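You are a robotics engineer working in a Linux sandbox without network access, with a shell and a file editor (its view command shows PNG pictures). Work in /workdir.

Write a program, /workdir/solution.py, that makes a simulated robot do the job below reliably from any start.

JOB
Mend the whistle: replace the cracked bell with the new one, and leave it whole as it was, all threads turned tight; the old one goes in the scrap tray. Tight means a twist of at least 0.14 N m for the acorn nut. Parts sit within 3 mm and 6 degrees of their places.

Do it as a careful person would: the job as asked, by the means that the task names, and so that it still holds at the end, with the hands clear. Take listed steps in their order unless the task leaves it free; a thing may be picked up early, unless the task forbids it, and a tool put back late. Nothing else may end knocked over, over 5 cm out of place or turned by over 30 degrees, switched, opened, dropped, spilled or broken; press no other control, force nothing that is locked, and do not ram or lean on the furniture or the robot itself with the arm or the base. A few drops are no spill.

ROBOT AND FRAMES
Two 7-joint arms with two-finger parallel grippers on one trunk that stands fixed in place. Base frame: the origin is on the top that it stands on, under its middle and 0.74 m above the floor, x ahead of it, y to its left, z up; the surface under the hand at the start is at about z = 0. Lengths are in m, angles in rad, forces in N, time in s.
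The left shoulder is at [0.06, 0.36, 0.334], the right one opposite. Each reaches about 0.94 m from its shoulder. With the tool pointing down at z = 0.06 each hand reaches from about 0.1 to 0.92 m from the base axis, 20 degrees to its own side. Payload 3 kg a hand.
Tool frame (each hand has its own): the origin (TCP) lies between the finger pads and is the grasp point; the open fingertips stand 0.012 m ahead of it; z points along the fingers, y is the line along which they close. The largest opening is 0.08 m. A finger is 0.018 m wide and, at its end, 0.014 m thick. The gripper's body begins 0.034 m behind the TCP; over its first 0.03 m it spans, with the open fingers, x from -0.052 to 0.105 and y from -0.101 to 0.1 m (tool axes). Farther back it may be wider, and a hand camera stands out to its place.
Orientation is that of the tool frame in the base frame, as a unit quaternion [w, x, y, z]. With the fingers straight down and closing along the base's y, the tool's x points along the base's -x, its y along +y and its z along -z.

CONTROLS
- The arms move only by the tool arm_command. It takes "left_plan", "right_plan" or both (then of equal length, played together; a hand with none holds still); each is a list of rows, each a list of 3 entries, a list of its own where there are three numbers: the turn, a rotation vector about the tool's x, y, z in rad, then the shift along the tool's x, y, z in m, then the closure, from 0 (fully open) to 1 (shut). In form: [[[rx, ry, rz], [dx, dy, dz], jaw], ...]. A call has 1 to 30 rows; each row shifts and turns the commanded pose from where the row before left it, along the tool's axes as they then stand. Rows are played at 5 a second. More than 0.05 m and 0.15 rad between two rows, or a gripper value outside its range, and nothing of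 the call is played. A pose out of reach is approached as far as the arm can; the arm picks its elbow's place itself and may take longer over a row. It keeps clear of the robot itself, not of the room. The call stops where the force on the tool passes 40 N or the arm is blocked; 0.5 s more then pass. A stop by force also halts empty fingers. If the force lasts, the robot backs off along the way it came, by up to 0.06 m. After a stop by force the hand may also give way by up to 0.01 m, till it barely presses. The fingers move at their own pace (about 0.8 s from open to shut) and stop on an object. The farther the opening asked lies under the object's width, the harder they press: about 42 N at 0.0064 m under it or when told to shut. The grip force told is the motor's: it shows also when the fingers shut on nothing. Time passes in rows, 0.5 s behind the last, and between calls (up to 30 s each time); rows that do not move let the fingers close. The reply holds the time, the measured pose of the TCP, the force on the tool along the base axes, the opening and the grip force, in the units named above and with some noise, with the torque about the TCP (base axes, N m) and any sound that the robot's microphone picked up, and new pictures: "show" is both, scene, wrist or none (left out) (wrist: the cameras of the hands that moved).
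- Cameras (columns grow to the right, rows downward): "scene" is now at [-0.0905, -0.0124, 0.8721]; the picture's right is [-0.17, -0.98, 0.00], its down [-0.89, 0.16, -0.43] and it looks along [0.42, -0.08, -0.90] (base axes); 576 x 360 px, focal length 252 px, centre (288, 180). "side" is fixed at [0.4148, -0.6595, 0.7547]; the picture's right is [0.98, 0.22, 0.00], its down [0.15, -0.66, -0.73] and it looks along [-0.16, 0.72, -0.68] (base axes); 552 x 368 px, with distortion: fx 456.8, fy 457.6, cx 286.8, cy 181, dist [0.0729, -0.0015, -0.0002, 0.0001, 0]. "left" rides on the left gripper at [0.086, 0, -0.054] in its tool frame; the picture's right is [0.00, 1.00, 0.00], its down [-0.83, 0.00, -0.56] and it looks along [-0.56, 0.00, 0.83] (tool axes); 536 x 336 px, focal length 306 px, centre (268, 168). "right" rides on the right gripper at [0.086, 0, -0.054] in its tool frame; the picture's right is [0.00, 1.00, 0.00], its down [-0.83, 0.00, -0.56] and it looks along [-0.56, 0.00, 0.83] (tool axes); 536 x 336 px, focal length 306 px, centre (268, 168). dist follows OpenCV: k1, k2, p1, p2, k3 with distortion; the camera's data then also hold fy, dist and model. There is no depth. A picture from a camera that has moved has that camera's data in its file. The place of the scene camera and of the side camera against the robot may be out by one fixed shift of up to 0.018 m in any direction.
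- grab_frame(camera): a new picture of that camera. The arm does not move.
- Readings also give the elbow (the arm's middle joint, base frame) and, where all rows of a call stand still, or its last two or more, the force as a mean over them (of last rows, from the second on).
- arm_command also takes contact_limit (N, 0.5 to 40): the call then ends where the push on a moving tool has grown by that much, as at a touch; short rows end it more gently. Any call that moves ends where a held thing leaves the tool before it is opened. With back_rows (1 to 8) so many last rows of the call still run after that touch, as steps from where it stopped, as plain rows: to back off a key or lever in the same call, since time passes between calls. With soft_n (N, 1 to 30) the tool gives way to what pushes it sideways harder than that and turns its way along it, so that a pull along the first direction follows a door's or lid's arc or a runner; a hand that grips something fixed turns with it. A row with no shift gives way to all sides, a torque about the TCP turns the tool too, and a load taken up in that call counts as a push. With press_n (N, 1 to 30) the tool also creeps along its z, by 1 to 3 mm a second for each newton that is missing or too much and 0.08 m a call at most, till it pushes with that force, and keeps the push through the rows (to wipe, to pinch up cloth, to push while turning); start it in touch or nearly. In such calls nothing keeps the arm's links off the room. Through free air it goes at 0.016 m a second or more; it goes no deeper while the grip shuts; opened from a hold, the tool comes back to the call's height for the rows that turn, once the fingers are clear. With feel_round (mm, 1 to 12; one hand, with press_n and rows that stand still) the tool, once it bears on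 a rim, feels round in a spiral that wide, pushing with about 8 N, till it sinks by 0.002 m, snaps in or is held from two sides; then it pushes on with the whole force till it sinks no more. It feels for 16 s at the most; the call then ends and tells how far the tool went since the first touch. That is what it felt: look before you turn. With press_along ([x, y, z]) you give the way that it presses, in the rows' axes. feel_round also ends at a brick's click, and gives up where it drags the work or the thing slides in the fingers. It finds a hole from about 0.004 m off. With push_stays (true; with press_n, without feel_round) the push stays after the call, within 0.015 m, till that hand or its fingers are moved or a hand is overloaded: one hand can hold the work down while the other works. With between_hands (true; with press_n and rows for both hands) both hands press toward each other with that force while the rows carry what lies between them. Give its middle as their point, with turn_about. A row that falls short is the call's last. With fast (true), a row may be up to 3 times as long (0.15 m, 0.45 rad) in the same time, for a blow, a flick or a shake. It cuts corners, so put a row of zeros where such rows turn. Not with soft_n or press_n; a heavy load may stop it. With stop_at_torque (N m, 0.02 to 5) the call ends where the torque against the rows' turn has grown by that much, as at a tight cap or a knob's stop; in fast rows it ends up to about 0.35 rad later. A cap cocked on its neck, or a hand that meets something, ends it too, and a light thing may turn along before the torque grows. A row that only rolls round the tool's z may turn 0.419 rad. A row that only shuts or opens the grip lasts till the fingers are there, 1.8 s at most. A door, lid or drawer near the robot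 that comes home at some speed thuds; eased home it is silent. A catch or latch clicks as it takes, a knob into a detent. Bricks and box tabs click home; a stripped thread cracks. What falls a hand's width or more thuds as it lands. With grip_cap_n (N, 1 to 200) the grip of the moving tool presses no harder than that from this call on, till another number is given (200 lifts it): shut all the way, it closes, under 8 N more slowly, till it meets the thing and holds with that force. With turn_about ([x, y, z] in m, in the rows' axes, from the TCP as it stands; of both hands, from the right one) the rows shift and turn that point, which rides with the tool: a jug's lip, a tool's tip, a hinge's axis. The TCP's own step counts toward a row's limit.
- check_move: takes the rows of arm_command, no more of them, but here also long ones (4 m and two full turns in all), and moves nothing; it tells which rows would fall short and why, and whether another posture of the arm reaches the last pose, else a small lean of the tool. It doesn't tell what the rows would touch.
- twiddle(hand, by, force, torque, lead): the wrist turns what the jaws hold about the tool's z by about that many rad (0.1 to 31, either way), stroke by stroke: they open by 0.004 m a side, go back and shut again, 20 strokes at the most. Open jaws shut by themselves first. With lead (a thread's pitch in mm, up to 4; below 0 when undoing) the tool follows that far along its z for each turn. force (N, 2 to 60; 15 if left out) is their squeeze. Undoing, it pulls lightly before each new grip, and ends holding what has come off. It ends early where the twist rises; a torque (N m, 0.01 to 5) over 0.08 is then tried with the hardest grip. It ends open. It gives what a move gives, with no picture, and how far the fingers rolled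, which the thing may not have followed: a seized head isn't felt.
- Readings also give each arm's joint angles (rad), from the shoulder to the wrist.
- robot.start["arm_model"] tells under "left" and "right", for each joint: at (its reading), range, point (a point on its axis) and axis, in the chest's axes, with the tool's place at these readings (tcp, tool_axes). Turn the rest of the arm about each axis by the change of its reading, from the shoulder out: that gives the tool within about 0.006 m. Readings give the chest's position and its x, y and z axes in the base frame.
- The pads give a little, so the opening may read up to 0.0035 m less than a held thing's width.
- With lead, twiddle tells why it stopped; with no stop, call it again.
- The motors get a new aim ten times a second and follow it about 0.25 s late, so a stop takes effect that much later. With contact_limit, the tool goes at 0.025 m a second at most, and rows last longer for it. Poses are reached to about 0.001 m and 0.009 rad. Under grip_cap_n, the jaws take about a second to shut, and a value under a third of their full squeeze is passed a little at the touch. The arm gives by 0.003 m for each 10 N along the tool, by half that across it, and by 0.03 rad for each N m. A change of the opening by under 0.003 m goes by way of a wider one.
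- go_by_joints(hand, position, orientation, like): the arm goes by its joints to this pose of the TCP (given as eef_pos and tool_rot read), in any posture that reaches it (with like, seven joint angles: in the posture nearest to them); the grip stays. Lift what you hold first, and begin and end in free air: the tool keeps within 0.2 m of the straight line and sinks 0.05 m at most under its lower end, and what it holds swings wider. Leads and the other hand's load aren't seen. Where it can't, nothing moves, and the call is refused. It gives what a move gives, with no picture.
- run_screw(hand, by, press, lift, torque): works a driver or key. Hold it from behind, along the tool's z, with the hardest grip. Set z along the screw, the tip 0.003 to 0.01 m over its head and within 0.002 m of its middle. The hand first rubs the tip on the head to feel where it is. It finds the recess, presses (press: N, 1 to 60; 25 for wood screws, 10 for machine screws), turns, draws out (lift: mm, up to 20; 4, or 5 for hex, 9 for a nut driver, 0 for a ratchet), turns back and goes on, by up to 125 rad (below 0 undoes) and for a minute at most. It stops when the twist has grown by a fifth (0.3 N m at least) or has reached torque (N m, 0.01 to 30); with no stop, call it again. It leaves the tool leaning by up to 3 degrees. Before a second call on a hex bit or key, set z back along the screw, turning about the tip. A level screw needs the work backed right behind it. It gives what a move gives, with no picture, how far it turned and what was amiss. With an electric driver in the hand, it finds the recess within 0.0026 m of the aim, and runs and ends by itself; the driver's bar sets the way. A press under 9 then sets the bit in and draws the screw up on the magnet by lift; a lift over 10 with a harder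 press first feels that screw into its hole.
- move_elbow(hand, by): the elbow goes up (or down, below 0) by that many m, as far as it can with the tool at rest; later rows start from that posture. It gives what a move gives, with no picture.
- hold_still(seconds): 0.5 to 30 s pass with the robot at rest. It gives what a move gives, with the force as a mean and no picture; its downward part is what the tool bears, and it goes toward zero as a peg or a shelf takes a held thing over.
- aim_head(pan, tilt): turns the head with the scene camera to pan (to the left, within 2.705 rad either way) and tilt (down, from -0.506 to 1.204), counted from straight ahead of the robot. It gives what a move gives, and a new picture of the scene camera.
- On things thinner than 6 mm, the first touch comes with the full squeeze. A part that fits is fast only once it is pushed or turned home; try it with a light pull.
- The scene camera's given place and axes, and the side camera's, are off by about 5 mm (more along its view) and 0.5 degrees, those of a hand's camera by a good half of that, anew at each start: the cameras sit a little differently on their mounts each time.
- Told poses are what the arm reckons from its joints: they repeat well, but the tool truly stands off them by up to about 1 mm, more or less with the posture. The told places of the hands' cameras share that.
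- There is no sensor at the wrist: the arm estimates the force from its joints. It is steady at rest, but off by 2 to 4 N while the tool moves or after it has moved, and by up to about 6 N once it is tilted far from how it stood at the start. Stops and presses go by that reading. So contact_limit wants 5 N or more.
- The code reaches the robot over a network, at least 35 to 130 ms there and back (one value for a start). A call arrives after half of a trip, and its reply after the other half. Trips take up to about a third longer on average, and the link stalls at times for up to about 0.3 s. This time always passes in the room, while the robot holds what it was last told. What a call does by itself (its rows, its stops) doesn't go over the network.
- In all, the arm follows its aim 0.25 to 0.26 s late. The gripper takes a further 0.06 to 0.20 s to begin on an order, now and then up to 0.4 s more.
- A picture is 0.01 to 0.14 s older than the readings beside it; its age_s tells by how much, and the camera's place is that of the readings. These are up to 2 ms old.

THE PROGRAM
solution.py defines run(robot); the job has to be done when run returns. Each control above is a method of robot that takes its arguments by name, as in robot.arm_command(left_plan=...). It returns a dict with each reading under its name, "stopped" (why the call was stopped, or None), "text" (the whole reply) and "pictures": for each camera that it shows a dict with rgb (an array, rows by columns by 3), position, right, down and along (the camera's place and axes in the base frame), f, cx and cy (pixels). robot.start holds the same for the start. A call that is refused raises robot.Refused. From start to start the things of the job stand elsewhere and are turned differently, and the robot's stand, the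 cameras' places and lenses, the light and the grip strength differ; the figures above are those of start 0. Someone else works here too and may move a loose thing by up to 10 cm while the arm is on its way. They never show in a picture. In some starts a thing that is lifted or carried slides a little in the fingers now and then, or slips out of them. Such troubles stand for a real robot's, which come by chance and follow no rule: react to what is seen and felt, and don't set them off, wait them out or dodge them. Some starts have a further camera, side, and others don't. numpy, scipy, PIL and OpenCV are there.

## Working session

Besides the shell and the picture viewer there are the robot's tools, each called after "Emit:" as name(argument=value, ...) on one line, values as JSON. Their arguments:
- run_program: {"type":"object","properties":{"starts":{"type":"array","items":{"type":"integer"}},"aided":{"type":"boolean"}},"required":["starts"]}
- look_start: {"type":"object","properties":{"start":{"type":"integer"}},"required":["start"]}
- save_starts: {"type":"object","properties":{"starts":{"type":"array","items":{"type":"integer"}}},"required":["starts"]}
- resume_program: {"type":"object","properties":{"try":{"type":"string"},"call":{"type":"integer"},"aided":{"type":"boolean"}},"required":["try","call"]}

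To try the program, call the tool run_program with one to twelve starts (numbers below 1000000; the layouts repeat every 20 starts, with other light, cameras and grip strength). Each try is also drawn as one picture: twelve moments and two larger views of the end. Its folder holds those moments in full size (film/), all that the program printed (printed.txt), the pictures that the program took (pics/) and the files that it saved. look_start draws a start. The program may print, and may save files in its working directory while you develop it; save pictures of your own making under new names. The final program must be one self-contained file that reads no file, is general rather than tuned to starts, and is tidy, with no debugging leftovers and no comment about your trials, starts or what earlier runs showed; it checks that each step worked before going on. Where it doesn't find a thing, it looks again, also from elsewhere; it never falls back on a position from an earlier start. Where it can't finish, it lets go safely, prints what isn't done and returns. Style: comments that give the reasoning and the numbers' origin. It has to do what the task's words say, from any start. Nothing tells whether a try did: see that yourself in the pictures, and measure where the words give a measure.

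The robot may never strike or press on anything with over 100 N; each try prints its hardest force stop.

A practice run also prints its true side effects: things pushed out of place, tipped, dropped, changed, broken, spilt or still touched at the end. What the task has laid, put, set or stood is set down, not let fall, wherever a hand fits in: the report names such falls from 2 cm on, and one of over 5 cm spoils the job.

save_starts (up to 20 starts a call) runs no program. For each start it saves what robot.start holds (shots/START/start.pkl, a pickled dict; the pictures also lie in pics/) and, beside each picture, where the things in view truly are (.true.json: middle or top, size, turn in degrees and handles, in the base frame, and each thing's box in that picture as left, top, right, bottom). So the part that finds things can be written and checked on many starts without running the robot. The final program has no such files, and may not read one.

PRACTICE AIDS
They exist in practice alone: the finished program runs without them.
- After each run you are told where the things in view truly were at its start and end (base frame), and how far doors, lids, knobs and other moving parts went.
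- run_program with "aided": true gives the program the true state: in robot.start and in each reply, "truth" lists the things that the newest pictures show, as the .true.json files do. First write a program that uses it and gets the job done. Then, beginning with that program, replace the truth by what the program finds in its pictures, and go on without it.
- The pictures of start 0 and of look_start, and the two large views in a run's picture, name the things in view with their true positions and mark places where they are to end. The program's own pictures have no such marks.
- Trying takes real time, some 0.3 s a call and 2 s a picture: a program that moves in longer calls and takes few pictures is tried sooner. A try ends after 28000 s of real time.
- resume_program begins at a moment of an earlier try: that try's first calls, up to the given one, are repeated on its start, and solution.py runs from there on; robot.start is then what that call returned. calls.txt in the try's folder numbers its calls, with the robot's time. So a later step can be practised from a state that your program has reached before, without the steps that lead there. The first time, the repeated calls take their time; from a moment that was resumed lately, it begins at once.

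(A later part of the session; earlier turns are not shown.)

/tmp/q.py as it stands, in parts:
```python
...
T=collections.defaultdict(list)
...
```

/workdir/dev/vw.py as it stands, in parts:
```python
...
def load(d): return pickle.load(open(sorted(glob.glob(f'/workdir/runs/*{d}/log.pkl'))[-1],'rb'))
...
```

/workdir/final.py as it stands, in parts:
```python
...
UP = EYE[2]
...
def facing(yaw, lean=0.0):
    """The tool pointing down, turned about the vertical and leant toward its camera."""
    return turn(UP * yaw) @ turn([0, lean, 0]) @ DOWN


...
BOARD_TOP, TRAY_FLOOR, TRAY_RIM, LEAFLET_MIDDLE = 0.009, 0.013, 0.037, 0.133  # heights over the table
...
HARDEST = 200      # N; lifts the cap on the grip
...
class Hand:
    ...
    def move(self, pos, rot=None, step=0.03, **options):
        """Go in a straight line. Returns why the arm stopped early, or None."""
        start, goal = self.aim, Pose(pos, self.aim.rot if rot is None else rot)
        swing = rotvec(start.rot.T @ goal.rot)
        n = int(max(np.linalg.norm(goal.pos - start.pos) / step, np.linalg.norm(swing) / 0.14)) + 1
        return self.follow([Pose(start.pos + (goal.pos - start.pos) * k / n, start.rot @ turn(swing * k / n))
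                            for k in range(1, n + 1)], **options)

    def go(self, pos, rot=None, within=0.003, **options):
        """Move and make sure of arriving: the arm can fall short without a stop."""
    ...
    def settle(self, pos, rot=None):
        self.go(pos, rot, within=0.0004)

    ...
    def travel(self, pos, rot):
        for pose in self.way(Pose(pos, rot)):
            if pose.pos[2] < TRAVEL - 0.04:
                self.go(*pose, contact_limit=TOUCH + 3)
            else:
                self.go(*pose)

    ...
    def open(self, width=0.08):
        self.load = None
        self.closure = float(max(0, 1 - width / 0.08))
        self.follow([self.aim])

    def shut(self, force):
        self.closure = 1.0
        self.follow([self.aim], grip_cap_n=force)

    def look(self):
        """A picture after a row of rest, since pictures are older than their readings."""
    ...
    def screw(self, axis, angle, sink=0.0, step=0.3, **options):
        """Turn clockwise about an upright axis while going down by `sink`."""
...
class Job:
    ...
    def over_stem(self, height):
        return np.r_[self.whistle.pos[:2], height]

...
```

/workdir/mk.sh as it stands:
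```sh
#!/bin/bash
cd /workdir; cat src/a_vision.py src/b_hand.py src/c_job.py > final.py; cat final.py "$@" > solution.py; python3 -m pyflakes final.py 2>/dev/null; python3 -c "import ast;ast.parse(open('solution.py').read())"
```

```bash
cd /workdir; for f in tq tq2 tq3 tq4 tq5 tq6; do echo "== $f"; cat dev/$f.py; done; ls runs | tail -60 | tr '\n' ' '; tail -3 runs/078_start1010/calls.txt; ls runs/078_start1010 runs/078_start1010/pics | head -20
```

```text
== tq

# ---- measure the nut's twist: how far it stands past first touch of its seat, and the torque there
def run(robot):
    job=Job(robot);h=job.hands[0] if robot.start['t']<1 else min(job.hands,key=lambda h:abs(h.pose.pos[1]));job.hand=h
    if robot.start['t']<1: job.hands[1].park()
    W=np.array(TQ_W);T={}
    def truth():
        h.look();T.update({t['name']:t for t in h.reading['truth'] if 'centre' in t})
    def centre():
        truth();return np.r_[T['acorn nut']['centre'][:2],BOARD_TOP+job.nut.seat+job.nut.grip]
    h.travel(np.r_[W,0.21],facing(h.middle+0.3));h.open(0.036)
    def rel(): truth();return (T['acorn nut']['yaw']-T['whistle body']['yaw']+180)%360-180
    np.set_printoptions(precision=2,suppress=True,linewidth=200)
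    def stroke(force,angle,step=0.05):
        h.open(0.036);h.settle(centre(),facing(h.middle+0.3));h.shut(force);m=[]
        for k in range(int(round(abs(angle)/0.1))):
            h.screw(h.aim.pos,np.sign(angle)*0.1,step=step);m.append(h.reading[h.name+'_moment'][2])
        g=h.reading[h.name+'_finger_force'];r=rel();print('grip %.0f'%g,'by',angle,'rel',r,np.array(m))
    print('as left',rel())
    stroke(HARDEST,-0.8)
    for f in (3,3,3,6,6,12,12,18,18,24,24,30,30,HARDEST,HARDEST): stroke(f,0.5)
    h.open(0.036)
== tq2

# ---- measure the nut's twist: how far it stands past first touch of its seat, and the torque there
def run(robot):
    job=Job(robot);h=job.hands[0] if robot.start['t']<1 else min(job.hands,key=lambda h:abs(h.pose.pos[1]));job.hand=h
    if robot.start['t']<1: job.hands[1].park()
    W=np.array(TQ_W);T={}
    def truth():
        h.look();T.update({t['name']:t for t in h.reading['truth'] if 'centre' in t})
    def centre():
        truth();return np.r_[T['acorn nut']['centre'][:2],BOARD_TOP+job.nut.seat+job.nut.grip]
    h.travel(np.r_[W,0.21],facing(h.middle+0.3));h.open(0.036)
    def rel(): truth();return (T['acorn nut']['yaw']-T['whistle body']['yaw']+180)%360-180
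    np.set_printoptions(precision=2,suppress=True,linewidth=200)
    def trial(force,thr,angle=0.5):
        h.open(0.036);h.aim=h.pose;h.settle(centre(),facing(h.middle+0.3))
        if force: h.shut(force)
        return bool(h.screw(h.aim.pos,angle,step=0.05,stop_at_torque=thr))
    print('as left',rel())
    for f in TQ_F:
        out=['%.2f:%s'%(thr,''.join('X' if trial(f,thr) else '.' for _ in range(3))) for thr in (0.1,0.15,0.2,0.25,0.3,0.4,0.5)]
        print('grip',f,h.reading[h.name+'_finger_force'],*out,'rel',rel(),flush=True)
    h.open(0.036)
== tq3

# ---- measure the nut's twist: how far it stands past first touch of its seat, and the torque there
def run(robot):
    job=Job(robot);h=job.hands[0] if robot.start['t']<1 else min(job.hands,key=lambda h:abs(h.pose.pos[1]));job.hand=h
    if robot.start['t']<1: job.hands[1].park()
    W=np.array(TQ_W);T={}
    def truth():
        h.look();T.update({t['name']:t for t in h.reading['truth'] if 'centre' in t})
    def centre():
        truth();return np.r_[T['acorn nut']['centre'][:2],BOARD_TOP+job.nut.seat+job.nut.grip]
    h.travel(np.r_[W,0.21],facing(h.middle+0.3));h.open(0.036)
    def rel(): truth();return (T['acorn nut']['yaw']-T['whistle body']['yaw']+180)%360-180
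    np.set_printoptions(precision=2,suppress=True,linewidth=200)
    for f in TQ_F:
        h.open(0.036);h.aim=h.pose;p=centre();h.settle(p,facing(h.middle+0.3));z0=T['whistle body']['centre'][2]
        f0=robot.hold_still(seconds=1)[h.name+'_force'][2]
        h.shut(f);h.follow([h.aim]*3);g=h.reading[h.name+'_finger_force'];out=[]
        h.move(p+UP*0.008,step=0.001)
        for k in range(3):
            truth();out.append('dz hand %.1f body %.0f F %.1f |'%((h.pose.pos[2]-p[2])*1e3,(T['whistle body']['centre'][2]-z0)*1e3,h.reading[h.name+'_force'][2]-f0))
        print('cap',f,'grip',g,*out,flush=True)
        h.move(p+UP*0.001,step=0.001,contact_limit=20)
    h.open(0.036)
== tq4

# ---- measure the nut's twist: how far it stands past first touch of its seat, and the torque there
def run(robot):
    job=Job(robot);h=job.hands[0] if robot.start['t']<1 else min(job.hands,key=lambda h:abs(h.pose.pos[1]));job.hand=h
    if robot.start['t']<1: job.hands[1].park()
    W=np.array(TQ_W);T={}
    def truth():
        h.look();T.update({t['name']:t for t in h.reading['truth'] if 'centre' in t})
    def centre():
        truth();return np.r_[T['acorn nut']['centre'][:2],BOARD_TOP+job.nut.seat+job.nut.grip]
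    h.travel(np.r_[W,0.21],facing(h.middle+0.3));h.open(0.036)
    def rel(): truth();return (T['acorn nut']['yaw']-T['whistle body']['yaw']+180)%360-180
    np.set_printoptions(precision=2,suppress=True,linewidth=200)
    import pickle
    D=[]
    def now():
        T.update({t['name']:t for t in h.reading['truth'] if 'centre' in t});return (T['acorn nut']['yaw']-T['whistle body']['yaw']+180)%360-180
    for cyc in range(TQ_N):
        for grip in (0,HARDEST):
            h.open(0.036);h.aim=h.pose;p=centre();h.settle(p,facing(h.middle+0.3+0.3*cyc))
            if grip: h.shut(grip);h.move(p-UP*0.001)
            def step(sign):
                h.screw(h.aim.pos,sign*0.02,step=0.05)
                D.append((cyc,grip,sign,h.yaw,now(),h.reading[h.name+'_moment'][2],h.opening,h.reading[h.name+'_finger_force'],T['whistle body']['yaw']))
            for k in range(16 if cyc==0 else 30): step(-1)
            for k in range(40): step(1)
    h.open(0.036);pickle.dump(D,open('tq.pkl','wb'))
== tq5

# ---- measure the nut's twist: how far it stands past first touch of its seat, and the torque there
def run(robot):
    job=Job(robot);h=job.hands[0] if robot.start['t']<1 else min(job.hands,key=lambda h:abs(h.pose.pos[1]));job.hand=h
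    if robot.start['t']<1: job.hands[1].park()
    W=np.array(TQ_W);T={}
    def truth():
        h.look();T.update({t['name']:t for t in h.reading['truth'] if 'centre' in t})
    def centre():
        truth();return np.r_[T['acorn nut']['centre'][:2],BOARD_TOP+job.nut.seat+job.nut.grip]
    h.travel(np.r_[W,0.21],facing(h.middle+0.3));h.open(0.036)
    def rel(): truth();return (T['acorn nut']['yaw']-T['whistle body']['yaw']+180)%360-180
    np.set_printoptions(precision=2,suppress=True,linewidth=200)
    def stroke(force,angle,step,down):
        h.open(0.036);h.aim=h.pose;p=centre();h.settle(p,facing(h.middle+0.3));h.shut(force);g=h.reading[h.name+'_finger_force']
        if down: h.move(p-UP*down)
        h.screw(h.aim.pos,angle,step=step);r=rel();return '%.0f:%.0f/%.0f'%(g,r,T['whistle body']['yaw']+90)
    for step,down,ang in ((0.05,0.0015,0.5),(0.05,0,0.5),(0.02,0,0.5),(0.14,0,0.5),(0.4,0,0.79),(0.14,0.0015,0.5),(0.05,0.003,0.5)):
        while rel()<6: stroke(HARDEST,-0.4,0.05,0)
        print(step,down,ang,'from',rel(),T['whistle body']['yaw']+90,*[stroke(TQ_G,ang,step,down) for k in range(6)],flush=True)
    h.open(0.036)
== tq6

# ---- measure the nut's twist: how far it stands past first touch of its seat, and the torque there
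def run(robot):
    job=Job(robot);h=job.hands[0] if robot.start['t']<1 else min(job.hands,key=lambda h:abs(h.pose.pos[1]));job.hand=h
    if robot.start['t']<1: job.hands[1].park()
    W=np.array(TQ_W);T={}
    def truth():
        h.look();T.update({t['name']:t for t in h.reading['truth'] if 'centre' in t})
    def centre():
        truth();return np.r_[T['acorn nut']['centre'][:2],BOARD_TOP+job.nut.seat+job.nut.grip]
    h.travel(np.r_[W,0.21],facing(h.middle+0.3));h.open(0.036)
    def rel(): truth();return (T['acorn nut']['yaw']-T['whistle body']['yaw']+180)%360-180
    np.set_printoptions(precision=2,suppress=True,linewidth=200)
    def stroke(v,angle,step=0.1):
        dx,dy,dz,lean,roll=v
        h.open(0.036);h.aim=h.pose;p=centre();y=h.middle+0.3;R=facing(y,lean)@turn([roll,0,0])
        h.settle(p+facing(y)@[dx/1e3,dy/1e3,0]+UP*(dz/1e3+abs(lean)*0.009+abs(roll)*0.02),R);h.shut(HARDEST)
        h.screw(p,angle,step=step);return rel()
    best=[(0,0,0,0,0),0]
    for v in TQ_V:
        n=0
        while rel()<2 and n<25: stroke(best[0],-0.35);n+=1
        r0=rel();out=[stroke(v,0.5) for k in range(3)]
        if out[-1]<best[1]: best=[v,out[-1]]
        print(v,'undo',n,'from',r0,out,'body',T['whistle body']['yaw']+90,'open %.1f'%(h.opening*1e3),flush=True)
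    h.open(0.036)
062_start173 063_start173 064_start203 064_start204 064_start205 064_start206 064_start207 064_start208 065_start1000 065_start1001 065_start1002 065_start1003 065_start1004 065_start1005 065_start1006 065_start1007 065_start1008 065_start1009 066_start1000 067_start1005 068_start1000 069_start1000 070_start1000 071_start1000 072_start1000 073_start185 074_start152 074_start153 074_start157 074_start161 074_start174 074_start177 074_start185 074_start187 074_start192 074_start194 075_start185 076_start210 076_start211 076_start212 076_start213 076_start214 076_start215 076_start216 076_start217 076_start218 076_start219 076_start228 076_start237 077_start219 078_start1010 078_start1011 078_start1012 078_start1013 078_start1014 078_start1015 078_start1016 078_start1017 078_start1018 078_start1019 690 897.5 s arm_command
691 898.3 s move_elbow
692 902.3 s arm_command
runs/078_start1010:
calls.txt
film
film.png
pics
printed.txt
solution.py

runs/078_start1010/pics:
000_left.json
000_left.png
000_right.json
000_right.png
000_scene.json
000_scene.png
000_side.json
000_side.png
009_right.json
009_right.png
011_right.json
```

```bash
cd /workdir; for d in runs/06[6-9]_* runs/07[0-3]_* runs/075_*; do echo "== $d"; head -c 1500 $d/printed.txt; done 2>/dev/null | head -230
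```

```text
== runs/066_start1000
sign 1 grip 39.1 base 0.03 twist [0.16 0.13 0.14 0.09 0.16 0.16 0.16 0.2  0.12 0.18 0.21 0.09 0.09 0.05] rel 118.0 -> 114.0
sign -1 grip 38.5 base 0.16 twist [-0.08 -0.21 -0.09 -0.19 -0.14 -0.21 -0.12 -0.25 -0.15 -0.16  0.02 -0.05 -0.11 -0.12] rel 114.0 -> 119.0
== runs/067_start1005
sign 1 grip 27.9 base 0.11 twist [ 0.01 -0.06 -0.02  0.01 -0.01  0.02  0.09  0.03  0.07  0.05 -0.03 -0.05 -0.    0.04] rel 113.0 -> 114.0
sign -1 grip 27.6 base -0.00 twist [ 0.02  0.03  0.08 -0.05 -0.15 -0.12 -0.1  -0.02 -0.13 -0.06 -0.11 -0.11 -0.06 -0.07] rel 114.0 -> 115.0
== runs/068_start1000
as left 0.0
grip 39 by -0.8 rel 46.0 [0.05 0.08 0.05 0.13 0.08 0.18 0.18 0.08]
grip 4 by 0.5 rel 21.0 [0.   0.11 0.15 0.11 0.12]
grip 4 by 0.5 rel 14.0 [0.12 0.1  0.25 0.2  0.19]
grip 4 by 0.5 rel 14.0 [0.1  0.07 0.09 0.07 0.21]
grip 7 by 0.5 rel 9.0 [0.18 0.13 0.12 0.13 0.15]
grip 8 by 0.5 rel 7.0 [0.04 0.14 0.02 0.21 0.19]
grip 11 by 0.5 rel 2.0 [0.34 0.18 0.09 0.09 0.17]
grip 11 by 0.5 rel 1.0 [0.24 0.18 0.15 0.15 0.29]
grip 20 by 0.5 rel -4.0 [0.07 0.12 0.18 0.23 0.1 ]
grip 20 by 0.5 rel -5.0 [0.15 0.26 0.25 0.14 0.2 ]
grip 23 by 0.5 rel -6.0 [0.11 0.24 0.28 0.15 0.17]
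grip 23 by 0.5 rel -7.0 [0.22 0.1  0.15 0.2  0.21]
grip 28 by 0.5 rel -9.0 [0.21 0.06 0.34 0.23 0.27]
grip 28 by 0.5 rel -10.0 [0.14 0.06 0.16 0.37 0.19]
grip 39 by 0.5 rel -13.0 [0.24 0.25 0.23 0.51 0.33]
grip 39 by 0.5 rel -14.0 [0.29 0.26 0.33 0.37 0.41]
== runs/069_start1000
as left 118.0
grip 39 by -0.8 rel 164.0 [-0.11  0.02  0.09 -0.06  0.16  0.13  0.08  0.15]
grip 4 by 0.5 rel 143.0 [ 0.14  0.08 -0.03  0.18  0.24]
grip 4 by 0.5 rel 143.0 [0.16 0.17 0.13 0.05 0.21]
grip 4 by 0.5 rel 142.0 [ 0.11 -0.02  0.04  0.06  0.03]
grip 7 by 0.5 rel 133.0 [0.11 0.19 0.11 0.09 0.02]
grip 8 by 0.5 rel 132.0 [0.09 0.25 0.12 0.14 0.12]
grip 11 by 0.5 rel 131.0 [0.12 0.06 0.08 0.23 0.06]
grip 11 by 0.5 rel 130.0 [0.07 0.25 0.18 0.17 0.1 ]
grip 16 by 0.5 rel 126.0 [0.04 0.05 0.22 0.22 0.15]
grip 17 by 0.5 rel 124.0 [0.24 0.12 0.17 0.24 0.19]
grip 23 by 0.5 rel 122.0 [0.16 0.29 0.14 0.27 0.32]
grip 23 by 0.5 rel 120.0 [0.12 0.17 0.08 0.13 0.29]
grip 27 by 0.5 rel 119.0 [ 0.23 -0.02  0.14  0.17  0.15]
grip 25 by 0.5 rel 117.0 [0.08 0.17 0.2  0.05 0.28]
grip 39 by 0.5 rel 116.0 [0.16 0.31 0.16 0.25 0.36]
grip 39 by 0.5 rel 114.0 [0.26 0.15 0.28 0.31 0.24]
== runs/070_start1000
as left 0.0
grip 0 0.0 0.10:.XX 0.15:.X. 0.20:... 0.25:... 0.30:... 0.40:... 0.50:... rel 0.0
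grip 12 11.0 0.10:XXX 0.15:XXX 0.20:.X. 0.25:... 0.30:... 0.40:... 0.50:... rel -3.0
grip 20 20.5 0.10:XXX 0.15:XXX 0.20:X.X 0.25:... 0.30:... 0.40:... 0.50:... rel -9.0
grip 30 26.8 0.10:XXX 0.15:XXX 0.20:XXX 0.25:XXX 0.30:... 0.40:XX. 0.50:... rel -13.0
grip 200 39.1 0.10:XXX 0.15:XXX 0.20:XXX 0.25:XXX 0.30:XXX 0.40:.XX 0.50:..X rel -13.0
== runs/071_start1000
cap 4 grip 2.3 dz hand 8.7 body 0 F -0.1 | dz hand 8.7 body 0 F 0.0 | dz hand 8.7 body 0 F 0.1 |
cap 6 grip 8.2 dz hand 8.4 body 0 F -1.4 | dz hand 8.4 body 0 F -1.9 | dz hand 8.4 body 0 F -1.9 |
cap 8 grip 10.2 dz hand 7.1 body 0 F -4.6 | dz hand 7.1 body 0 F -4.5 | dz hand 7.1 body 0 F -4.4 |
cap 10 grip 10.3 dz hand 8.1 body 0 F -3.6 | dz hand 8.1 body 0 F -3.2 | dz hand 8.1 body 0 F -3.4 |
cap 12 grip 10.3 dz hand 7.8 body 0 F -3.0 | dz hand 7.8 body 0 F -2.8 | dz hand 7.8 body 0 F -3.0 |
cap 14 grip 12.0 dz hand 6.9 body 0 F -6.6 | dz hand 7.0 body 0 F -6.9 | dz hand 7.1 body 0 F -6.2 |
cap 17 grip 15.4 dz hand 5.3 body 0 F -8.3 | dz hand 5.3 body 0 F -8.5 | dz hand 5.3 body 0 F -8.2 |
cap 20 grip 16.9 dz hand 6.0 body 0 F -10.5 | dz hand 6.0 body 0 F -10.2 | dz hand 6.0 body 0 F -10.2 |
cap 24 grip 23.2 dz hand 4.5 body 0 F -12.7 | dz hand 4.5 body 0 F -12.6 | dz hand 4.5 body 0 F -12.7 |
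cap 30 grip 27.2 dz hand 4.2 body 3 F -14.3 | dz hand 4.3 body 3 F -14.3 | dz hand 4.3 body 3 F -14.3 |
cap 200 grip 39.1 dz hand 4.2 body 3 F -14.4 | dz hand 4.2 body 3 F -14.2 | dz hand 4.2 body 3 F -14.2 |
== runs/072_start1000
== runs/073_start185
0.05 0.0015 0.5 from 23.0 0.0 20:4/0 20:-2/0 19:-3/0 20:-3/0 20:-18/0 21:-19/0
0.05 0 0.5 from 24.0 3.0 19:2/3 20:-2/3 20:-3/3 20:-4/3 20:-4/3 20:-5/3
0.02 0 0.5 from 24.0 3.0 20:1/3 20:-3/3 20:-3/2 20:-4/2 20:-5/2 20:-7/2
0.14 0 0.5 from 24.0 3.0 20:1/3 20:-3/3 20:-3/3 20:-3/3 21:-4/3 20:-4/3
0.4 0 0.79 from 23.0 3.0 20:-3/3 20:-5/3 20:-5/2 20:-6/2 20:-7/2 20:-7/1
0.14 0.0015 0.5 from 25.0 2.0 20:2/2 20:-3/2 20:-3/2 20:-4/2 20:-4/2 20:-4/2
0.05 0.003 0.5 from 26.0 2.0 20:3/2 20:-5/2 20:-4/1 20:-5/1 20:-5/1 20:-12/1
== runs/075_start185
(3, 0, 0, 0, 0) undo 1 from 20.0 [3.0, -2.0, -3.0] body 0.0 open 21.2
(6, 0, 0, 0, 0) undo 1 from 3.0 [-4.0, -4.0, -5.0] body -5.0 open 21.4
(-3, 0, 0, 0, 0) undo 1 from 7.0 [-3.0, -3.0, -4.0] body -5.0 open 21.4
(-6, 0, 0, 0, 0) undo 1 from 8.0 [-5.0, -5.0, -6.0] body -12.0 open 21.2
(8, 0, 0, 0, 0) undo 2 from 13.0 [-4.0, -5.0, -5.0] body -11.0 open 21.0
(0, 0, 3, 0, 0) undo 2 from 13.0 [-2.0, -3.0, -2.0] body -12.0 open 21.0
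(0, 0, 5.5, 0, 0) undo 1 from 14.0 [-1.0, -2.0, -2.0] body -12.0 open 21.0
(0, 0, 0, 0.2, 0) undo 1 from 15.0 [-3.0, -3.0, -4.0] body -12.0 open 21.2
(0, 0, 0, -0.2, 0) undo 1 from 12.0 [-3.0, -3.0, -4.0] body -12.0 open 21.2
(0, 0, 0, 0, 0.08) undo 1 from 15.0 [0.0, 0.0, -1.0] body -12.0 open 21.4
(0, 0, 0, 0, 0.2) undo 1 from 16.0 [1.0, 0.0, 0.0] body -21.0 open 21.4
(4, 0, 4, 0, 0) undo 1 from 20.0 [1.0, 0.0, -1.0] body -23.0 open 21.0
(0, 0, -0.8, 0, 0) undo 1 from 2.0 [-3.0, -3.0, -4.0] body -23.0 open 21.0
```

```bash
cd /workdir; cat > dev/tq7.py <<'EOF'

# ---- after the job: measure the twist that the nut was left with
_jobs=[];_init=Job.__init__
def __init__(s,robot): _init(s,robot);_jobs.append(s)
Job.__init__=__init__
_run=run
def run(robot):
    _run(robot);job=_jobs[0];h=job.hand;T={}
    if not job.tight: return
    def truth():
        h.look();T.update({t['name']:t for t in h.reading['truth'] if 'centre' in t})
    def centre():
        truth();return np.r_[T['acorn nut']['centre'][:2],BOARD_TOP+job.nut.seat+job.nut.grip]
    def rel(): truth();return T['acorn nut']['yaw']-T['whistle body']['yaw']
    def wrap(a): return (a+180)%360-180
    h.open(0.036);h.travel(job.over_stem(0.21),facing(h.middle+0.3))
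    def stroke(force,angle,n=1,down=0):
        h.open(0.036);h.aim=h.pose;p=centre();h.settle(p,facing(h.middle+0.3));m=[]
        if force: h.shut(force)
        if down: h.move(p-UP*down)
        g=h.reading[h.name+'_finger_force']
        for k in range(n):
            h.screw(h.aim.pos,angle/n,step=0.05);m.append(h.reading[h.name+'_moment'][2])
        return g,m
    r0=rel();base=[];load=[];G=[]
    for k in range(4):
        base+=stroke(0,0.6,20)[1][5:]
        g,m=stroke(22,0.6,20);load+=m[5:];G.append(g)
    se=np.hypot(np.std(load),np.std(base))/np.sqrt(len(load))
    print('TQ %s grip %.0f resists %.3f +- %.3f, turned on by %.0f deg'%(h.name,np.mean(G),np.mean(load)-np.mean(base),se,-wrap(rel()-r0)))
    for k in range(8):
        g,_=stroke(HARDEST,-0.8)
        if wrap(rel()-r0)>35: break
    out=[]
    for f in (3,3,3,3,12,12):
        q,_=stroke(f,0.5);out.append('%.0fN:%.0f'%(q,wrap(rel()-r0)))
    print('TQ full grip %.0f; left this far past the stop at'%g,*out)
    h.open(0.036);h.go(job.over_stem(0.25))
EOF
./mk.sh dev/tq7.py
```

```text
(no output)
```

Emit:
run_program(starts=[1010,1011,1012,1013,1014,1015,1016,1017,1018,1019,185,237], aided=true)

```text
start 1010: the program ran to its end; ended at 1153 s after 970 calls; force stops 0; side effects: none; picture: runs/079_start1010/film.png
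truly, at the start (base frame, m): new bell middle [0.211, 0.24, 0.036], turned 125.0 degrees; lock collar middle [0.26, 0.07, 0.147], turned -90.0 degrees; acorn nut middle [0.26, 0.07, 0.167], turned -90.0 degrees; cracked bell middle [0.26, 0.07, 0.116], turned -90.0 degrees; leaflet middle [0.511, 0.142, 0.133], turned -91.0 degrees; whistle body middle [0.26, 0.069, 0.085], turned -90.0 degrees
truly, at the end (base frame, m): new bell middle [0.26, 0.066, 0.116], turned 118.0 degrees; lock collar middle [0.261, 0.066, 0.147], turned -85.0 degrees; acorn nut middle [0.26, 0.066, 0.167], turned 17.0 degrees; cracked bell middle [0.251, -0.078, 0.04], turned -67.0 degrees; whistle body middle [0.26, 0.065, 0.085], turned -85.0 degrees; whistle board middle [0.25, 0.07, 0.005], turned -90.0 degrees; scrap tray middle [0.25, -0.08, 0.023], turned -90.0 degrees; leaflet middle [0.511, 0.142, 0.133], turned -91.0 degrees
The whistle is mended.
TQ right grip 21 resists 0.093 +- 0.017, turned on by 1 deg
TQ full grip 27; left this far past the stop at 4N:5 4N:5 4N:5 3N:5 10N:5 10N:5

start 1011: the program ran to its end; ended at 1264 s after 1003 calls; force stops 0; side effects: none; picture: runs/079_start1011/film.png
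truly, at the start (base frame, m): new bell middle [0.281, 0.283, 0.036], turned -159.0 degrees; lock collar middle [0.36, 0.12, 0.147], turned -90.0 degrees; acorn nut middle [0.36, 0.12, 0.167], turned -90.0 degrees; cracked bell middle [0.36, 0.12, 0.116], turned -90.0 degrees; scrap tray top [0.35, -0.03, 0.013], turned 90.0 degrees; leaflet middle [0.593, 0.022, 0.133], turned -93.0 degrees; scrap tray middle [0.35, -0.03, 0.023], turned -90.0 degrees; whistle body middle [0.36, 0.119, 0.085], turned -90.0 degrees; whistle board middle [0.35, 0.12, 0.005], turned -90.0 degrees
truly, at the end (base frame, m): new bell middle [0.355, 0.119, 0.116], turned 178.0 degrees; lock collar middle [0.355, 0.119, 0.147], turned -43.0 degrees; acorn nut middle [0.355, 0.119, 0.167], turned 20.0 degrees; cracked bell middle [0.348, -0.028, 0.04], turned -66.0 degrees; scrap tray top [0.35, -0.03, 0.013], turned 90.0 degrees; whistle body middle [0.355, 0.118, 0.085], turned -92.0 degrees; whistle board middle [0.35, 0.12, 0.005], turned -90.0 degrees; scrap tray middle [0.35, -0.03, 0.023], turned -90.0 degrees; leaflet middle [0.593, 0.022, 0.133], turned -93.0 degrees
The whistle is mended.
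TQ right grip 19 resists 0.098 +- 0.016, turned on by -0 deg
TQ full grip 40; left this far past the stop at 4N:11 5N:11 4N:11 5N:11 12N:11 11N:11

start 1012: the program ran to its end; ended at 1191 s after 929 calls; force stops 0; side effects: none; picture: runs/079_start1012/film.png
truly, at the start (base frame, m): new bell middle [0.341, 0.152, 0.036], turned 153.0 degrees; lock collar middle [0.26, 0.02, 0.147], turned -90.0 degrees; acorn nut middle [0.26, 0.02, 0.167], turned -90.0 degrees; cracked bell middle [0.26, 0.02, 0.116], turned -90.0 degrees; scrap tray top [0.25, -0.13, 0.013], turned 90.0 degrees; leaflet middle [0.511, -0.029, 0.133], turned -89.0 degrees; scrap tray middle [0.25, -0.13, 0.023], turned -90.0 degrees
truly, at the end (base frame, m): new bell middle [0.259, 0.02, 0.116], turned 122.0 degrees; lock collar middle [0.259, 0.02, 0.147], turned -39.0 degrees; acorn nut middle [0.259, 0.02, 0.167], turned 38.0 degrees; cracked bell middle [0.248, -0.127, 0.04], turned -67.0 degrees; scrap tray top [0.25, -0.13, 0.013], turned 90.0 degrees; whistle body middle [0.259, 0.019, 0.085], turned -96.0 degrees; whistle board middle [0.25, 0.02, 0.005], turned -90.0 degrees; scrap tray middle [0.25, -0.13, 0.023], turned -90.0 degrees; leaflet middle [0.511, -0.029, 0.133], turned -89.0 degrees
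Trouble: the lock collar slipped out of the fingers.
The whistle is mended.
TQ right grip 18 resists 0.060 +- 0.011, turned on by 3 deg
TQ full grip 30; left this far past the stop at 3N:26 3N:25 6N:21 2N:19 11N:12 10N:12

start 1013: the program ran to its end; ended at 1122 s after 916 calls; force stops 0; side effects: none; picture: runs/079_start1013/film.png
truly, at the start (base frame, m): new bell middle [0.268, 0.256, 0.036], turned 159.0 degrees; lock collar middle [0.21, 0.07, 0.147], turned -90.0 degrees; acorn nut middle [0.21, 0.07, 0.167], turned -90.0 degrees; cracked bell middle [0.21, 0.07, 0.116], turned -90.0 degrees; scrap tray top [0.2, -0.08, 0.013], turned 90.0 degrees; leaflet middle [0.43, 0.178, 0.133], turned -93.0 degrees; whistle body middle [0.21, 0.069, 0.085], turned -90.0 degrees
truly, at the end (base frame, m): new bell middle [0.208, 0.071, 0.116], turned 130.0 degrees; lock collar middle [0.208, 0.071, 0.147], turned -94.0 degrees; acorn nut middle [0.208, 0.071, 0.167], turned 7.0 degrees; cracked bell middle [0.201, -0.079, 0.04], turned -64.0 degrees; scrap tray top [0.2, -0.079, 0.013], turned 90.0 degrees; whistle body middle [0.208, 0.07, 0.085], turned -91.0 degrees; whistle board middle [0.2, 0.071, 0.005], turned -90.0 degrees; scrap tray middle [0.2, -0.079, 0.023], turned -90.0 degrees; leaflet middle [0.43, 0.178, 0.133], turned -93.0 degrees
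The whistle is mended.
TQ right grip 20 resists 0.104 +- 0.016, turned on by 5 deg
TQ full grip 34; left this far past the stop at 5N:51 4N:29 3N:25 4N:25 10N:14 10N:13

start 1014: the program ran to its end; ended at 1169 s after 947 calls; force stops 0; side effects: none; picture: runs/079_start1014/film.png
truly, at the start (base frame, m): new bell middle [0.224, 0.23, 0.036], turned 146.0 degrees; lock collar middle [0.26, 0.07, 0.147], turned -90.0 degrees; acorn nut middle [0.26, 0.07, 0.167], turned -90.0 degrees; cracked bell middle [0.26, 0.07, 0.116], turned -90.0 degrees; scrap tray top [0.25, -0.08, 0.013], turned 90.0 degrees; leaflet middle [0.481, 0.079, 0.133], turned -93.0 degrees
truly, at the end (base frame, m): new bell middle [0.257, 0.068, 0.116], turned 111.0 degrees; lock collar middle [0.257, 0.068, 0.147], turned 178.0 degrees; acorn nut middle [0.257, 0.068, 0.167], turned 31.0 degrees; cracked bell middle [0.251, -0.08, 0.04], turned -65.0 degrees; scrap tray top [0.25, -0.08, 0.013], turned 90.0 degrees; whistle body middle [0.257, 0.067, 0.085], turned -98.0 degrees; whistle board middle [0.25, 0.07, 0.005], turned -90.0 degrees; leaflet middle [0.481, 0.079, 0.133], turned -93.0 degrees; scrap tray middle [0.25, -0.08, 0.023], turned -90.0 degrees
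The whistle is mended.
TQ right grip 20 resists 0.130 +- 0.018, turned on by 3 deg
TQ full grip 36; left this far past the stop at 4N:29 4N:26 4N:25 4N:25 10N:14 11N:13

start 1015: the program ran to its end; ended at 1156 s after 989 calls; force stops 0; side effects: none; picture: runs/079_start1015/film.png
truly, at the start (base frame, m): new bell middle [0.303, 0.24, 0.036], turned 79.0 degrees; lock collar middle [0.26, 0.07, 0.147], turned -90.0 degrees; acorn nut middle [0.26, 0.07, 0.167], turned -90.0 degrees; cracked bell middle [0.26, 0.07, 0.116], turned -90.0 degrees; scrap tray top [0.25, -0.08, 0.013], turned 90.0 degrees; leaflet middle [0.517, -0.037, 0.133], turned -91.0 degrees; whistle body middle [0.26, 0.069, 0.085], turned -90.0 degrees; whistle board middle [0.25, 0.07, 0.005], turned -90.0 degrees
truly, at the end (base frame, m): new bell middle [0.261, 0.07, 0.116], turned 53.0 degrees; lock collar middle [0.261, 0.07, 0.147], turned -175.0 degrees; acorn nut middle [0.261, 0.07, 0.167], turned -65.0 degrees; cracked bell middle [0.251, -0.077, 0.04], turned -69.0 degrees; scrap tray top [0.25, -0.08, 0.013], turned 90.0 degrees; whistle body middle [0.261, 0.069, 0.085], turned -94.0 degrees; whistle board middle [0.25, 0.07, 0.005], turned -90.0 degrees; scrap tray middle [0.25, -0.08, 0.023], turned -90.0 degrees; leaflet middle [0.517, -0.037, 0.133], turned -91.0 degrees
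The whistle is mended.
TQ right grip 22 resists 0.004 +- 0.015, turned on by 4 deg
TQ full grip 22; left this far past the stop at 3N:54 3N:31 5N:27 4N:22 11N:10 11N:10

start 1016: the program ran to its end; ended at 1148 s after 930 calls; force stops 0; side effects: none; picture: runs/079_start1016/film.png
truly, at the start (base frame, m): new bell middle [0.224, 0.187, 0.036], turned -13.0 degrees; lock collar middle [0.26, 0.07, 0.147], turned -90.0 degrees; acorn nut middle [0.26, 0.07, 0.167], turned -90.0 degrees; cracked bell middle [0.26, 0.07, 0.116], turned -90.0 degrees; scrap tray top [0.25, -0.08, 0.013], turned 90.0 degrees; leaflet middle [0.517, 0.062, 0.133], turned -88.0 degrees; scrap tray middle [0.25, -0.08, 0.023], turned -90.0 degrees; whistle body middle [0.26, 0.069, 0.085], turned -90.0 degrees
truly, at the end (base frame, m): new bell middle [0.259, 0.069, 0.116], turned -56.0 degrees; lock collar middle [0.258, 0.07, 0.147], turned -83.0 degrees; acorn nut middle [0.258, 0.069, 0.167], turned 39.0 degrees; cracked bell middle [0.249, -0.08, 0.04], turned -67.0 degrees; scrap tray top [0.25, -0.08, 0.013], turned 90.0 degrees; whistle body middle [0.258, 0.068, 0.085], turned -92.0 degrees; whistle board middle [0.25, 0.07, 0.005], turned -90.0 degrees; scrap tray middle [0.25, -0.08, 0.023], turned -90.0 degrees; leaflet middle [0.517, 0.062, 0.133], turned -88.0 degrees
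The whistle is mended.
TQ right grip 20 resists 0.112 +- 0.012, turned on by 1 deg
TQ full grip 41; left this far past the stop at 5N:30 3N:29 4N:28 4N:28 11N:18 11N:18

start 1017: the program ran to its end; ended at 1104 s after 933 calls; force stops 0; side effects: none; picture: runs/079_start1017/film.png
truly, at the start (base frame, m): new bell middle [0.233, 0.224, 0.036], turned 81.0 degrees; lock collar middle [0.21, 0.07, 0.147], turned -90.0 degrees; acorn nut middle [0.21, 0.07, 0.167], turned -90.0 degrees; cracked bell middle [0.21, 0.07, 0.116], turned -90.0 degrees; scrap tray top [0.2, -0.08, 0.013], turned 90.0 degrees; leaflet middle [0.465, 0.143, 0.133], turned -92.0 degrees; whistle body middle [0.21, 0.069, 0.085], turned -90.0 degrees
truly, at the end (base frame, m): new bell middle [0.208, 0.073, 0.116], turned 60.0 degrees; lock collar middle [0.209, 0.073, 0.147], turned -9.0 degrees; acorn nut middle [0.209, 0.073, 0.167], turned 41.0 degrees; cracked bell middle [0.2, -0.078, 0.04], turned -67.0 degrees; scrap tray top [0.2, -0.08, 0.013], turned 90.0 degrees; whistle body middle [0.209, 0.072, 0.085], turned -88.0 degrees; whistle board middle [0.2, 0.07, 0.005], turned -90.0 degrees; scrap tray middle [0.2, -0.08, 0.023], turned -90.0 degrees; leaflet middle [0.465, 0.143, 0.133], turned -92.0 degrees
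The whistle is mended.
TQ right grip 20 resists 0.101 +- 0.009, turned on by 2 deg
TQ full grip 43; left this far past the stop at 17N:28 4N:28 5N:28 4N:27 12N:17 12N:17

start 1018: the program ran to its end; ended at 1161 s after 944 calls; force stops 0; side effects: none; picture: runs/079_start1018/film.png
truly, at the start (base frame, m): new bell middle [0.316, 0.064, 0.036], turned -131.0 degrees; lock collar middle [0.31, -0.03, 0.147], turned -90.0 degrees; acorn nut middle [0.31, -0.03, 0.167], turned -90.0 degrees; cracked bell middle [0.31, -0.03, 0.116], turned -90.0 degrees; scrap tray top [0.3, -0.18, 0.013], turned 90.0 degrees; leaflet middle [0.544, 0.067, 0.133], turned -96.0 degrees
truly, at the end (base frame, m): new bell middle [0.303, -0.032, 0.116], turned -173.0 degrees; lock collar middle [0.302, -0.032, 0.147], turned -120.0 degrees; acorn nut middle [0.302, -0.031, 0.167], turned 32.0 degrees; cracked bell middle [0.299, -0.178, 0.04], turned -63.0 degrees; scrap tray top [0.299, -0.18, 0.013], turned 90.0 degrees; whistle body middle [0.302, -0.032, 0.085], turned -93.0 degrees; whistle board middle [0.299, -0.03, 0.005], turned -90.0 degrees; scrap tray middle [0.299, -0.18, 0.023], turned -90.0 degrees; leaflet middle [0.544, 0.067, 0.133], turned -96.0 degrees
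The whistle is mended.
TQ right grip 21 resists 0.135 +- 0.015, turned on by 4 deg
TQ full grip 28; left this far past the stop at 4N:26 5N:23 5N:23 2N:21 10N:14 11N:12

start 1019: the program ran to its end; ended at 1457 s after 1055 calls; force stops 0; side effects: none; picture: runs/079_start1019/film.png
truly, at the start (base frame, m): new bell middle [0.273, 0.172, 0.036], turned -57.0 degrees; lock collar middle [0.36, 0.07, 0.147], turned -90.0 degrees; acorn nut middle [0.36, 0.07, 0.167], turned -90.0 degrees; cracked bell middle [0.36, 0.07, 0.116], turned -90.0 degrees; scrap tray top [0.35, -0.08, 0.013], turned 90.0 degrees; leaflet middle [0.573, -0.005, 0.133], turned -88.0 degrees; scrap tray middle [0.35, -0.08, 0.023], turned -90.0 degrees
truly, at the end (base frame, m): new bell middle [0.359, 0.067, 0.116], turned -79.0 degrees; lock collar middle [0.358, 0.067, 0.147], turned -34.0 degrees; acorn nut middle [0.359, 0.066, 0.167], turned -12.0 degrees; cracked bell middle [0.349, -0.078, 0.04], turned -65.0 degrees; scrap tray top [0.35, -0.081, 0.013], turned 90.0 degrees; whistle body middle [0.359, 0.065, 0.085], turned -89.0 degrees; whistle board middle [0.35, 0.069, 0.005], turned -90.0 degrees; leaflet middle [0.573, -0.005, 0.133], turned -88.0 degrees; scrap tray middle [0.35, -0.081, 0.023], turned -90.0 degrees
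Trouble: the lock collar slipped out of the fingers.
Trouble: the acorn nut slipped out of the fingers.
The whistle is mended.
TQ left grip 17 resists 0.109 +- 0.013, turned on by -0 deg
TQ full grip 30; left this far past the stop at 5N:6 5N:6 3N:6 5N:6 11N:6 11N:6

start 185: the program ran to its end; ended at 1274 s after 1024 calls; force stops 0; side effects: none; picture: runs/079_start185/film.png
truly, at the start (base frame, m): new bell middle [0.349, 0.24, 0.036], turned 144.0 degrees; lock collar middle [0.36, 0.02, 0.147], turned -90.0 degrees; acorn nut middle [0.36, 0.02, 0.167], turned -90.0 degrees; cracked bell middle [0.36, 0.02, 0.116], turned -90.0 degrees; scrap tray top [0.35, -0.13, 0.013], turned 90.0 degrees; leaflet middle [0.585, 0.053, 0.133], turned -95.0 degrees
truly, at the end (base frame, m): new bell middle [0.361, 0.019, 0.116], turned 117.0 degrees; lock collar middle [0.361, 0.019, 0.147], turned -97.0 degrees; acorn nut middle [0.361, 0.019, 0.167], turned 29.0 degrees; cracked bell middle [0.35, -0.131, 0.04], turned -69.0 degrees; scrap tray top [0.35, -0.13, 0.013], turned 90.0 degrees; whistle body middle [0.361, 0.018, 0.085], turned -95.0 degrees; whistle board middle [0.35, 0.02, 0.005], turned -90.0 degrees; leaflet middle [0.585, 0.053, 0.133], turned -95.0 degrees; scrap tray middle [0.35, -0.13, 0.023], turned -90.0 degrees
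The whistle is mended.
TQ right grip 20 resists 0.078 +- 0.012, turned on by 4 deg
TQ full grip 20; left this far past the stop at 4N:48 3N:33 4N:26 2N:26 11N:10 12N:9

start 237: the program ran to its end; ended at 1185 s after 960 calls; force stops 0; side effects: none; picture: runs/079_start237/film.png
truly, at the start (base frame, m): new bell middle [0.233, 0.224, 0.036], turned 81.0 degrees; lock collar middle [0.21, 0.07, 0.147], turned -90.0 degrees; acorn nut middle [0.21, 0.07, 0.167], turned -90.0 degrees; cracked bell middle [0.21, 0.07, 0.116], turned -90.0 degrees; scrap tray top [0.2, -0.08, 0.013], turned 90.0 degrees; leaflet middle [0.465, 0.143, 0.133], turned -92.0 degrees
truly, at the end (base frame, m): new bell middle [0.21, 0.07, 0.116], turned 56.0 degrees; lock collar middle [0.21, 0.07, 0.147], turned -70.0 degrees; acorn nut middle [0.21, 0.07, 0.167], turned 85.0 degrees; cracked bell middle [0.198, -0.079, 0.04], turned -67.0 degrees; scrap tray top [0.2, -0.08, 0.013], turned 90.0 degrees; whistle body middle [0.21, 0.069, 0.085], turned -91.0 degrees; whistle board middle [0.2, 0.07, 0.005], turned -90.0 degrees; scrap tray middle [0.2, -0.08, 0.023], turned -90.0 degrees; leaflet middle [0.465, 0.143, 0.133], turned -92.0 degrees
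Trouble: the acorn nut is not where it was.
The whistle is mended.
TQ right grip 20 resists 0.092 +- 0.013, turned on by 5 deg
TQ full grip 25; left this far past the stop at 3N:28 2N:28 5N:24 4N:22 12N:11 12N:11
```

```bash
cd /workdir; ./mk.sh; cmp solution.py good_078.py && echo restored
```

```text
restored
```

```bash
cd /workdir; ls runs/072_start1000; python3 - <<'EOF'
import pickle,numpy as np
np.set_printoptions(precision=3,suppress=True,linewidth=200)
D=np.array(pickle.load(open('runs/072_start1000/tq.pkl','rb')))
print(D.shape, 'cycles',np.unique(D[:,0]))
for s in (1,-1):
    b=D[(D[:,1]==0)&(D[:,2]==s),5];print('sign',s,'base %.3f sd %.3f n %d'%(b.mean(),b.std(),len(b)))
    L=D[(D[:,1]>0)&(D[:,2]==s)]
    for lo in range(-16,30,3):
        m=L[(L[:,4]>=lo)&(L[:,4]<lo+3)]
        if len(m): print('  rel %3d..%3d n %3d twist %.3f +- %.3f open %.2f'%(lo,lo+2,len(m),m[:,5].mean()-b.mean(),m[:,5].std()/np.sqrt(len(m)),m[:,6].mean()*1e3))
c=D[(D[:,0]==2)&(D[:,1]>0)]
print(np.c_[np.degrees(c[:,3]),c[:,4],c[:,5],c[:,6]*1e3,c[:,7],c[:,8]])
EOF
```

```text
calls.txt
film
film.png
pics
printed.txt
solution.py
tq.pkl
(672, 9) cycles [0. 1. 2. 3. 4.]
sign 1 base 0.080 sd 0.067 n 200
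  rel -16..-14 n  17 twist 0.191 +- 0.016 open 20.94
  rel -13..-11 n  59 twist 0.205 +- 0.010 open 20.91
  rel -10.. -8 n  38 twist 0.239 +- 0.016 open 20.84
  rel  -7.. -5 n  23 twist 0.187 +- 0.017 open 20.90
  rel  -4.. -2 n  18 twist 0.166 +- 0.014 open 20.88
  rel  -1..  1 n  15 twist 0.125 +- 0.015 open 20.86
  rel   2..  4 n  11 twist 0.070 +- 0.012 open 20.85
  rel   5..  7 n   8 twist 0.080 +- 0.022 open 20.82
  rel   8.. 10 n   4 twist 0.095 +- 0.019 open 20.80
  rel  11.. 13 n   3 twist 0.103 +- 0.022 open 20.70
  rel  14.. 16 n   3 twist 0.063 +- 0.050 open 20.70
  rel  17.. 19 n   1 twist 0.120 +- 0.000 open 20.70
sign -1 base 0.086 sd 0.067 n 136
  rel -16..-14 n   2 twist -0.156 +- 0.028 open 20.80
  rel -13..-11 n  43 twist -0.163 +- 0.012 open 20.87
  rel -10.. -8 n  26 twist -0.152 +- 0.018 open 20.90
  rel  -7.. -5 n  12 twist -0.191 +- 0.014 open 20.90
  rel  -4.. -2 n   9 twist -0.152 +- 0.014 open 20.90
  rel  -1..  1 n  12 twist -0.164 +- 0.023 open 20.88
  rel   2..  4 n  11 twist -0.076 +- 0.021 open 20.85
  rel   5..  7 n   8 twist -0.081 +- 0.013 open 20.85
  rel   8.. 10 n   6 twist -0.021 +- 0.017 open 20.80
  rel  11.. 13 n   2 twist -0.036 +- 0.014 open 20.70
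  rel  14.. 16 n   3 twist -0.026 +- 0.022 open 20.70
  rel  17.. 19 n   2 twist 0.034 +- 0.000 open 20.70
[[ 98.549 -13.     -0.08   20.7    39.    -93.   ]
 [ 99.695 -13.     -0.19   20.7    38.7   -93.   ]
 [100.841 -13.     -0.08   20.7    38.6   -93.   ]
 [101.986 -13.     -0.09   20.7    39.3   -93.   ]
 [103.132 -13.     -0.03   20.7    39.2   -93.   ]
 [104.278 -12.     -0.12   20.9    39.1   -93.   ]
 [105.424 -12.     -0.15   20.9    38.9   -93.   ]
 [106.57  -12.     -0.17   20.9    39.2   -93.   ]
 [107.716 -12.     -0.2    20.9    39.4   -93.   ]
 [108.862 -11.     -0.1    20.9    39.1   -93.   ]
 [110.008 -11.     -0.07   20.9    39.5   -93.   ]
 [111.154 -10.     -0.07   20.9    39.1   -93.   ]
 [112.3   -11.     -0.09   20.9    39.2   -92.   ]
 [113.446  -9.     -0.15   20.9    39.2   -92.   ]
 [114.592  -8.     -0.22   20.9    38.8   -92.   ]
 [115.737  -7.     -0.1    20.9    39.    -92.   ]
 [116.883  -6.     -0.07   20.9    39.3   -92.   ]
 [118.029  -5.     -0.07   20.9    39.    -92.   ]
 [119.175  -4.     -0.17   20.9    39.1   -92.   ]
 [120.321  -2.     -0.02   20.9    38.9   -92.   ]
 [121.467  -1.     -0.01   20.9    39.    -92.   ]
 [122.613   0.     -0.1    20.9    38.8   -92.   ]
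 [123.759   1.     -0.19   20.9    39.2   -92.   ]
 [124.905   2.      0.08   20.9    39.1   -92.   ]
 [126.051   4.      0.07   20.9    38.7   -92.   ]
 [127.197   5.     -0.04   20.9    39.1   -92.   ]
 [128.343   6.      0.01   20.9    38.9   -92.   ]
 [129.488   7.      0.     20.9    39.    -92.   ]
 [130.634   8.      0.01   20.9    39.3   -92.   ]
 [131.78    9.      0.12   20.9    38.7   -92.   ]
 [130.634   8.      0.19   20.9    39.2   -92.   ]
 [129.488   7.      0.18   20.9    39.    -92.   ]
 [128.343   6.      0.13   20.9    38.9   -92.   ]
 [127.197   5.      0.09   20.9    38.7   -92.   ]
 [126.051   4.      0.1    20.9    38.9   -92.   ]
 [124.905   3.      0.15   20.9    39.2   -92.   ]
 [123.759   2.      0.15   20.9    39.3   -92.   ]
 [122.613   1.      0.18   20.9    39.3   -92.   ]
 [121.467  -1.      0.18   20.9    38.9   -92.   ]
 [120.321  -1.      0.28   20.9    39.4   -92.   ]
 [119.175  -2.      0.31   20.9    39.1   -92.   ]
 [118.029  -3.      0.25   20.9    39.1   -92.   ]
 [116.883  -3.      0.22   20.9    38.5   -92.   ]
 [115.737  -4.      0.18   20.9    39.5   -92.   ]
 [114.592  -4.      0.17   20.9    39.5   -93.   ]
 [113.446  -5.      0.14   20.9    39.    -93.   ]
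 [112.3    -5.      0.32   20.9    39.2   -93.   ]
 [111.154  -6.      0.17   20.9    39.1   -93.   ]
 [110.008  -7.      0.34   20.9    39.    -93.   ]
 [108.862  -8.      0.15   20.9    39.    -93.   ]
 [107.716  -8.      0.15   20.9    39.1   -93.   ]
 [106.57   -9.      0.22   20.9    38.7   -93.   ]
 [105.424  -9.      0.3    20.7    39.    -93.   ]
 [104.278 -10.      0.38   20.7    39.2   -93.   ]
 [103.132 -10.      0.21   20.7    38.6   -93.   ]
 [101.986 -10.      0.29   20.7    38.5   -93.   ]
 [100.841 -10.      0.24   20.7    39.5   -94.   ]
 [ 99.695 -10.      0.26   20.7    38.6   -94.   ]
 [ 98.549 -10.      0.21   20.7    38.8   -94.   ]
 [ 97.403 -11.      0.26   20.9    39.2   -94.   ]
 [ 96.257 -11.      0.2    20.9    39.2   -94.   ]
 [ 95.111 -11.      0.23   20.7    38.8   -94.   ]
 [ 93.965 -12.      0.27   20.7    39.6   -94.   ]
 [ 92.819 -12.      0.29   20.7    39.2   -94.   ]
 [ 91.673 -12.      0.25   20.7    39.1   -94.   ]
 [ 90.527 -12.      0.18   20.7    38.8   -94.   ]
 [ 89.381 -12.      0.16   20.9    39.7   -94.   ]
 [ 88.236 -12.      0.16   20.9    39.1   -94.   ]
 [ 87.09  -12.      0.34   20.9    39.2   -94.   ]
 [ 85.944 -13.      0.31   20.9    38.5   -94.   ]]
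```

```bash
cd /workdir; cmp solution.py good_078.py && echo same; python3 - <<'EOF'
import ast,re,collections
src=open('solution.py').read();t=ast.parse(src)
used=collections.Counter()
for n in ast.walk(t):
    if isinstance(n,ast.Name) and isinstance(n.ctx,ast.Load): used[n.id]+=1
    if isinstance(n,ast.Attribute) and isinstance(n.ctx,ast.Load): used[n.attr]+=1
defs=set()
for n in ast.walk(t):
    if isinstance(n,(ast.FunctionDef,ast.ClassDef)): defs.add(n.name)
    if isinstance(n,ast.Name) and isinstance(n.ctx,ast.Store): defs.add(n.id)
    if isinstance(n,ast.Attribute) and isinstance(n.ctx,ast.Store): defs.add(n.attr)
    if isinstance(n,ast.alias): defs.add(n.asname or n.name)
    if isinstance(n,ast.arg): defs.add(n.arg)
print('never read:',sorted(d for d in defs if not used[d]))
# locals that are set but not read in their own function
for f in ast.walk(t):
    if isinstance(f,ast.FunctionDef):
        st={n.id for n in ast.walk(f) if isinstance(n,ast.Name) and isinstance(n.ctx,ast.Store)}|{a.arg for a in f.args.args}
        ld={n.id for n in ast.walk(f) if isinstance(n,ast.Name) and isinstance(n.ctx,ast.Load)}
        if st-ld-{'_','self'}: print(f.name,st-ld-{'_','self'})
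import builtins
print('undefined:',sorted({n.id for n in ast.walk(t) if isinstance(n,ast.Name) and isinstance(n.ctx,ast.Load)}-defs-set(dir(builtins))))
EOF
```

```text
same
never read: ['_', '__init__', 'run']
outline {'eye'}
undefined: ['trouble']
```

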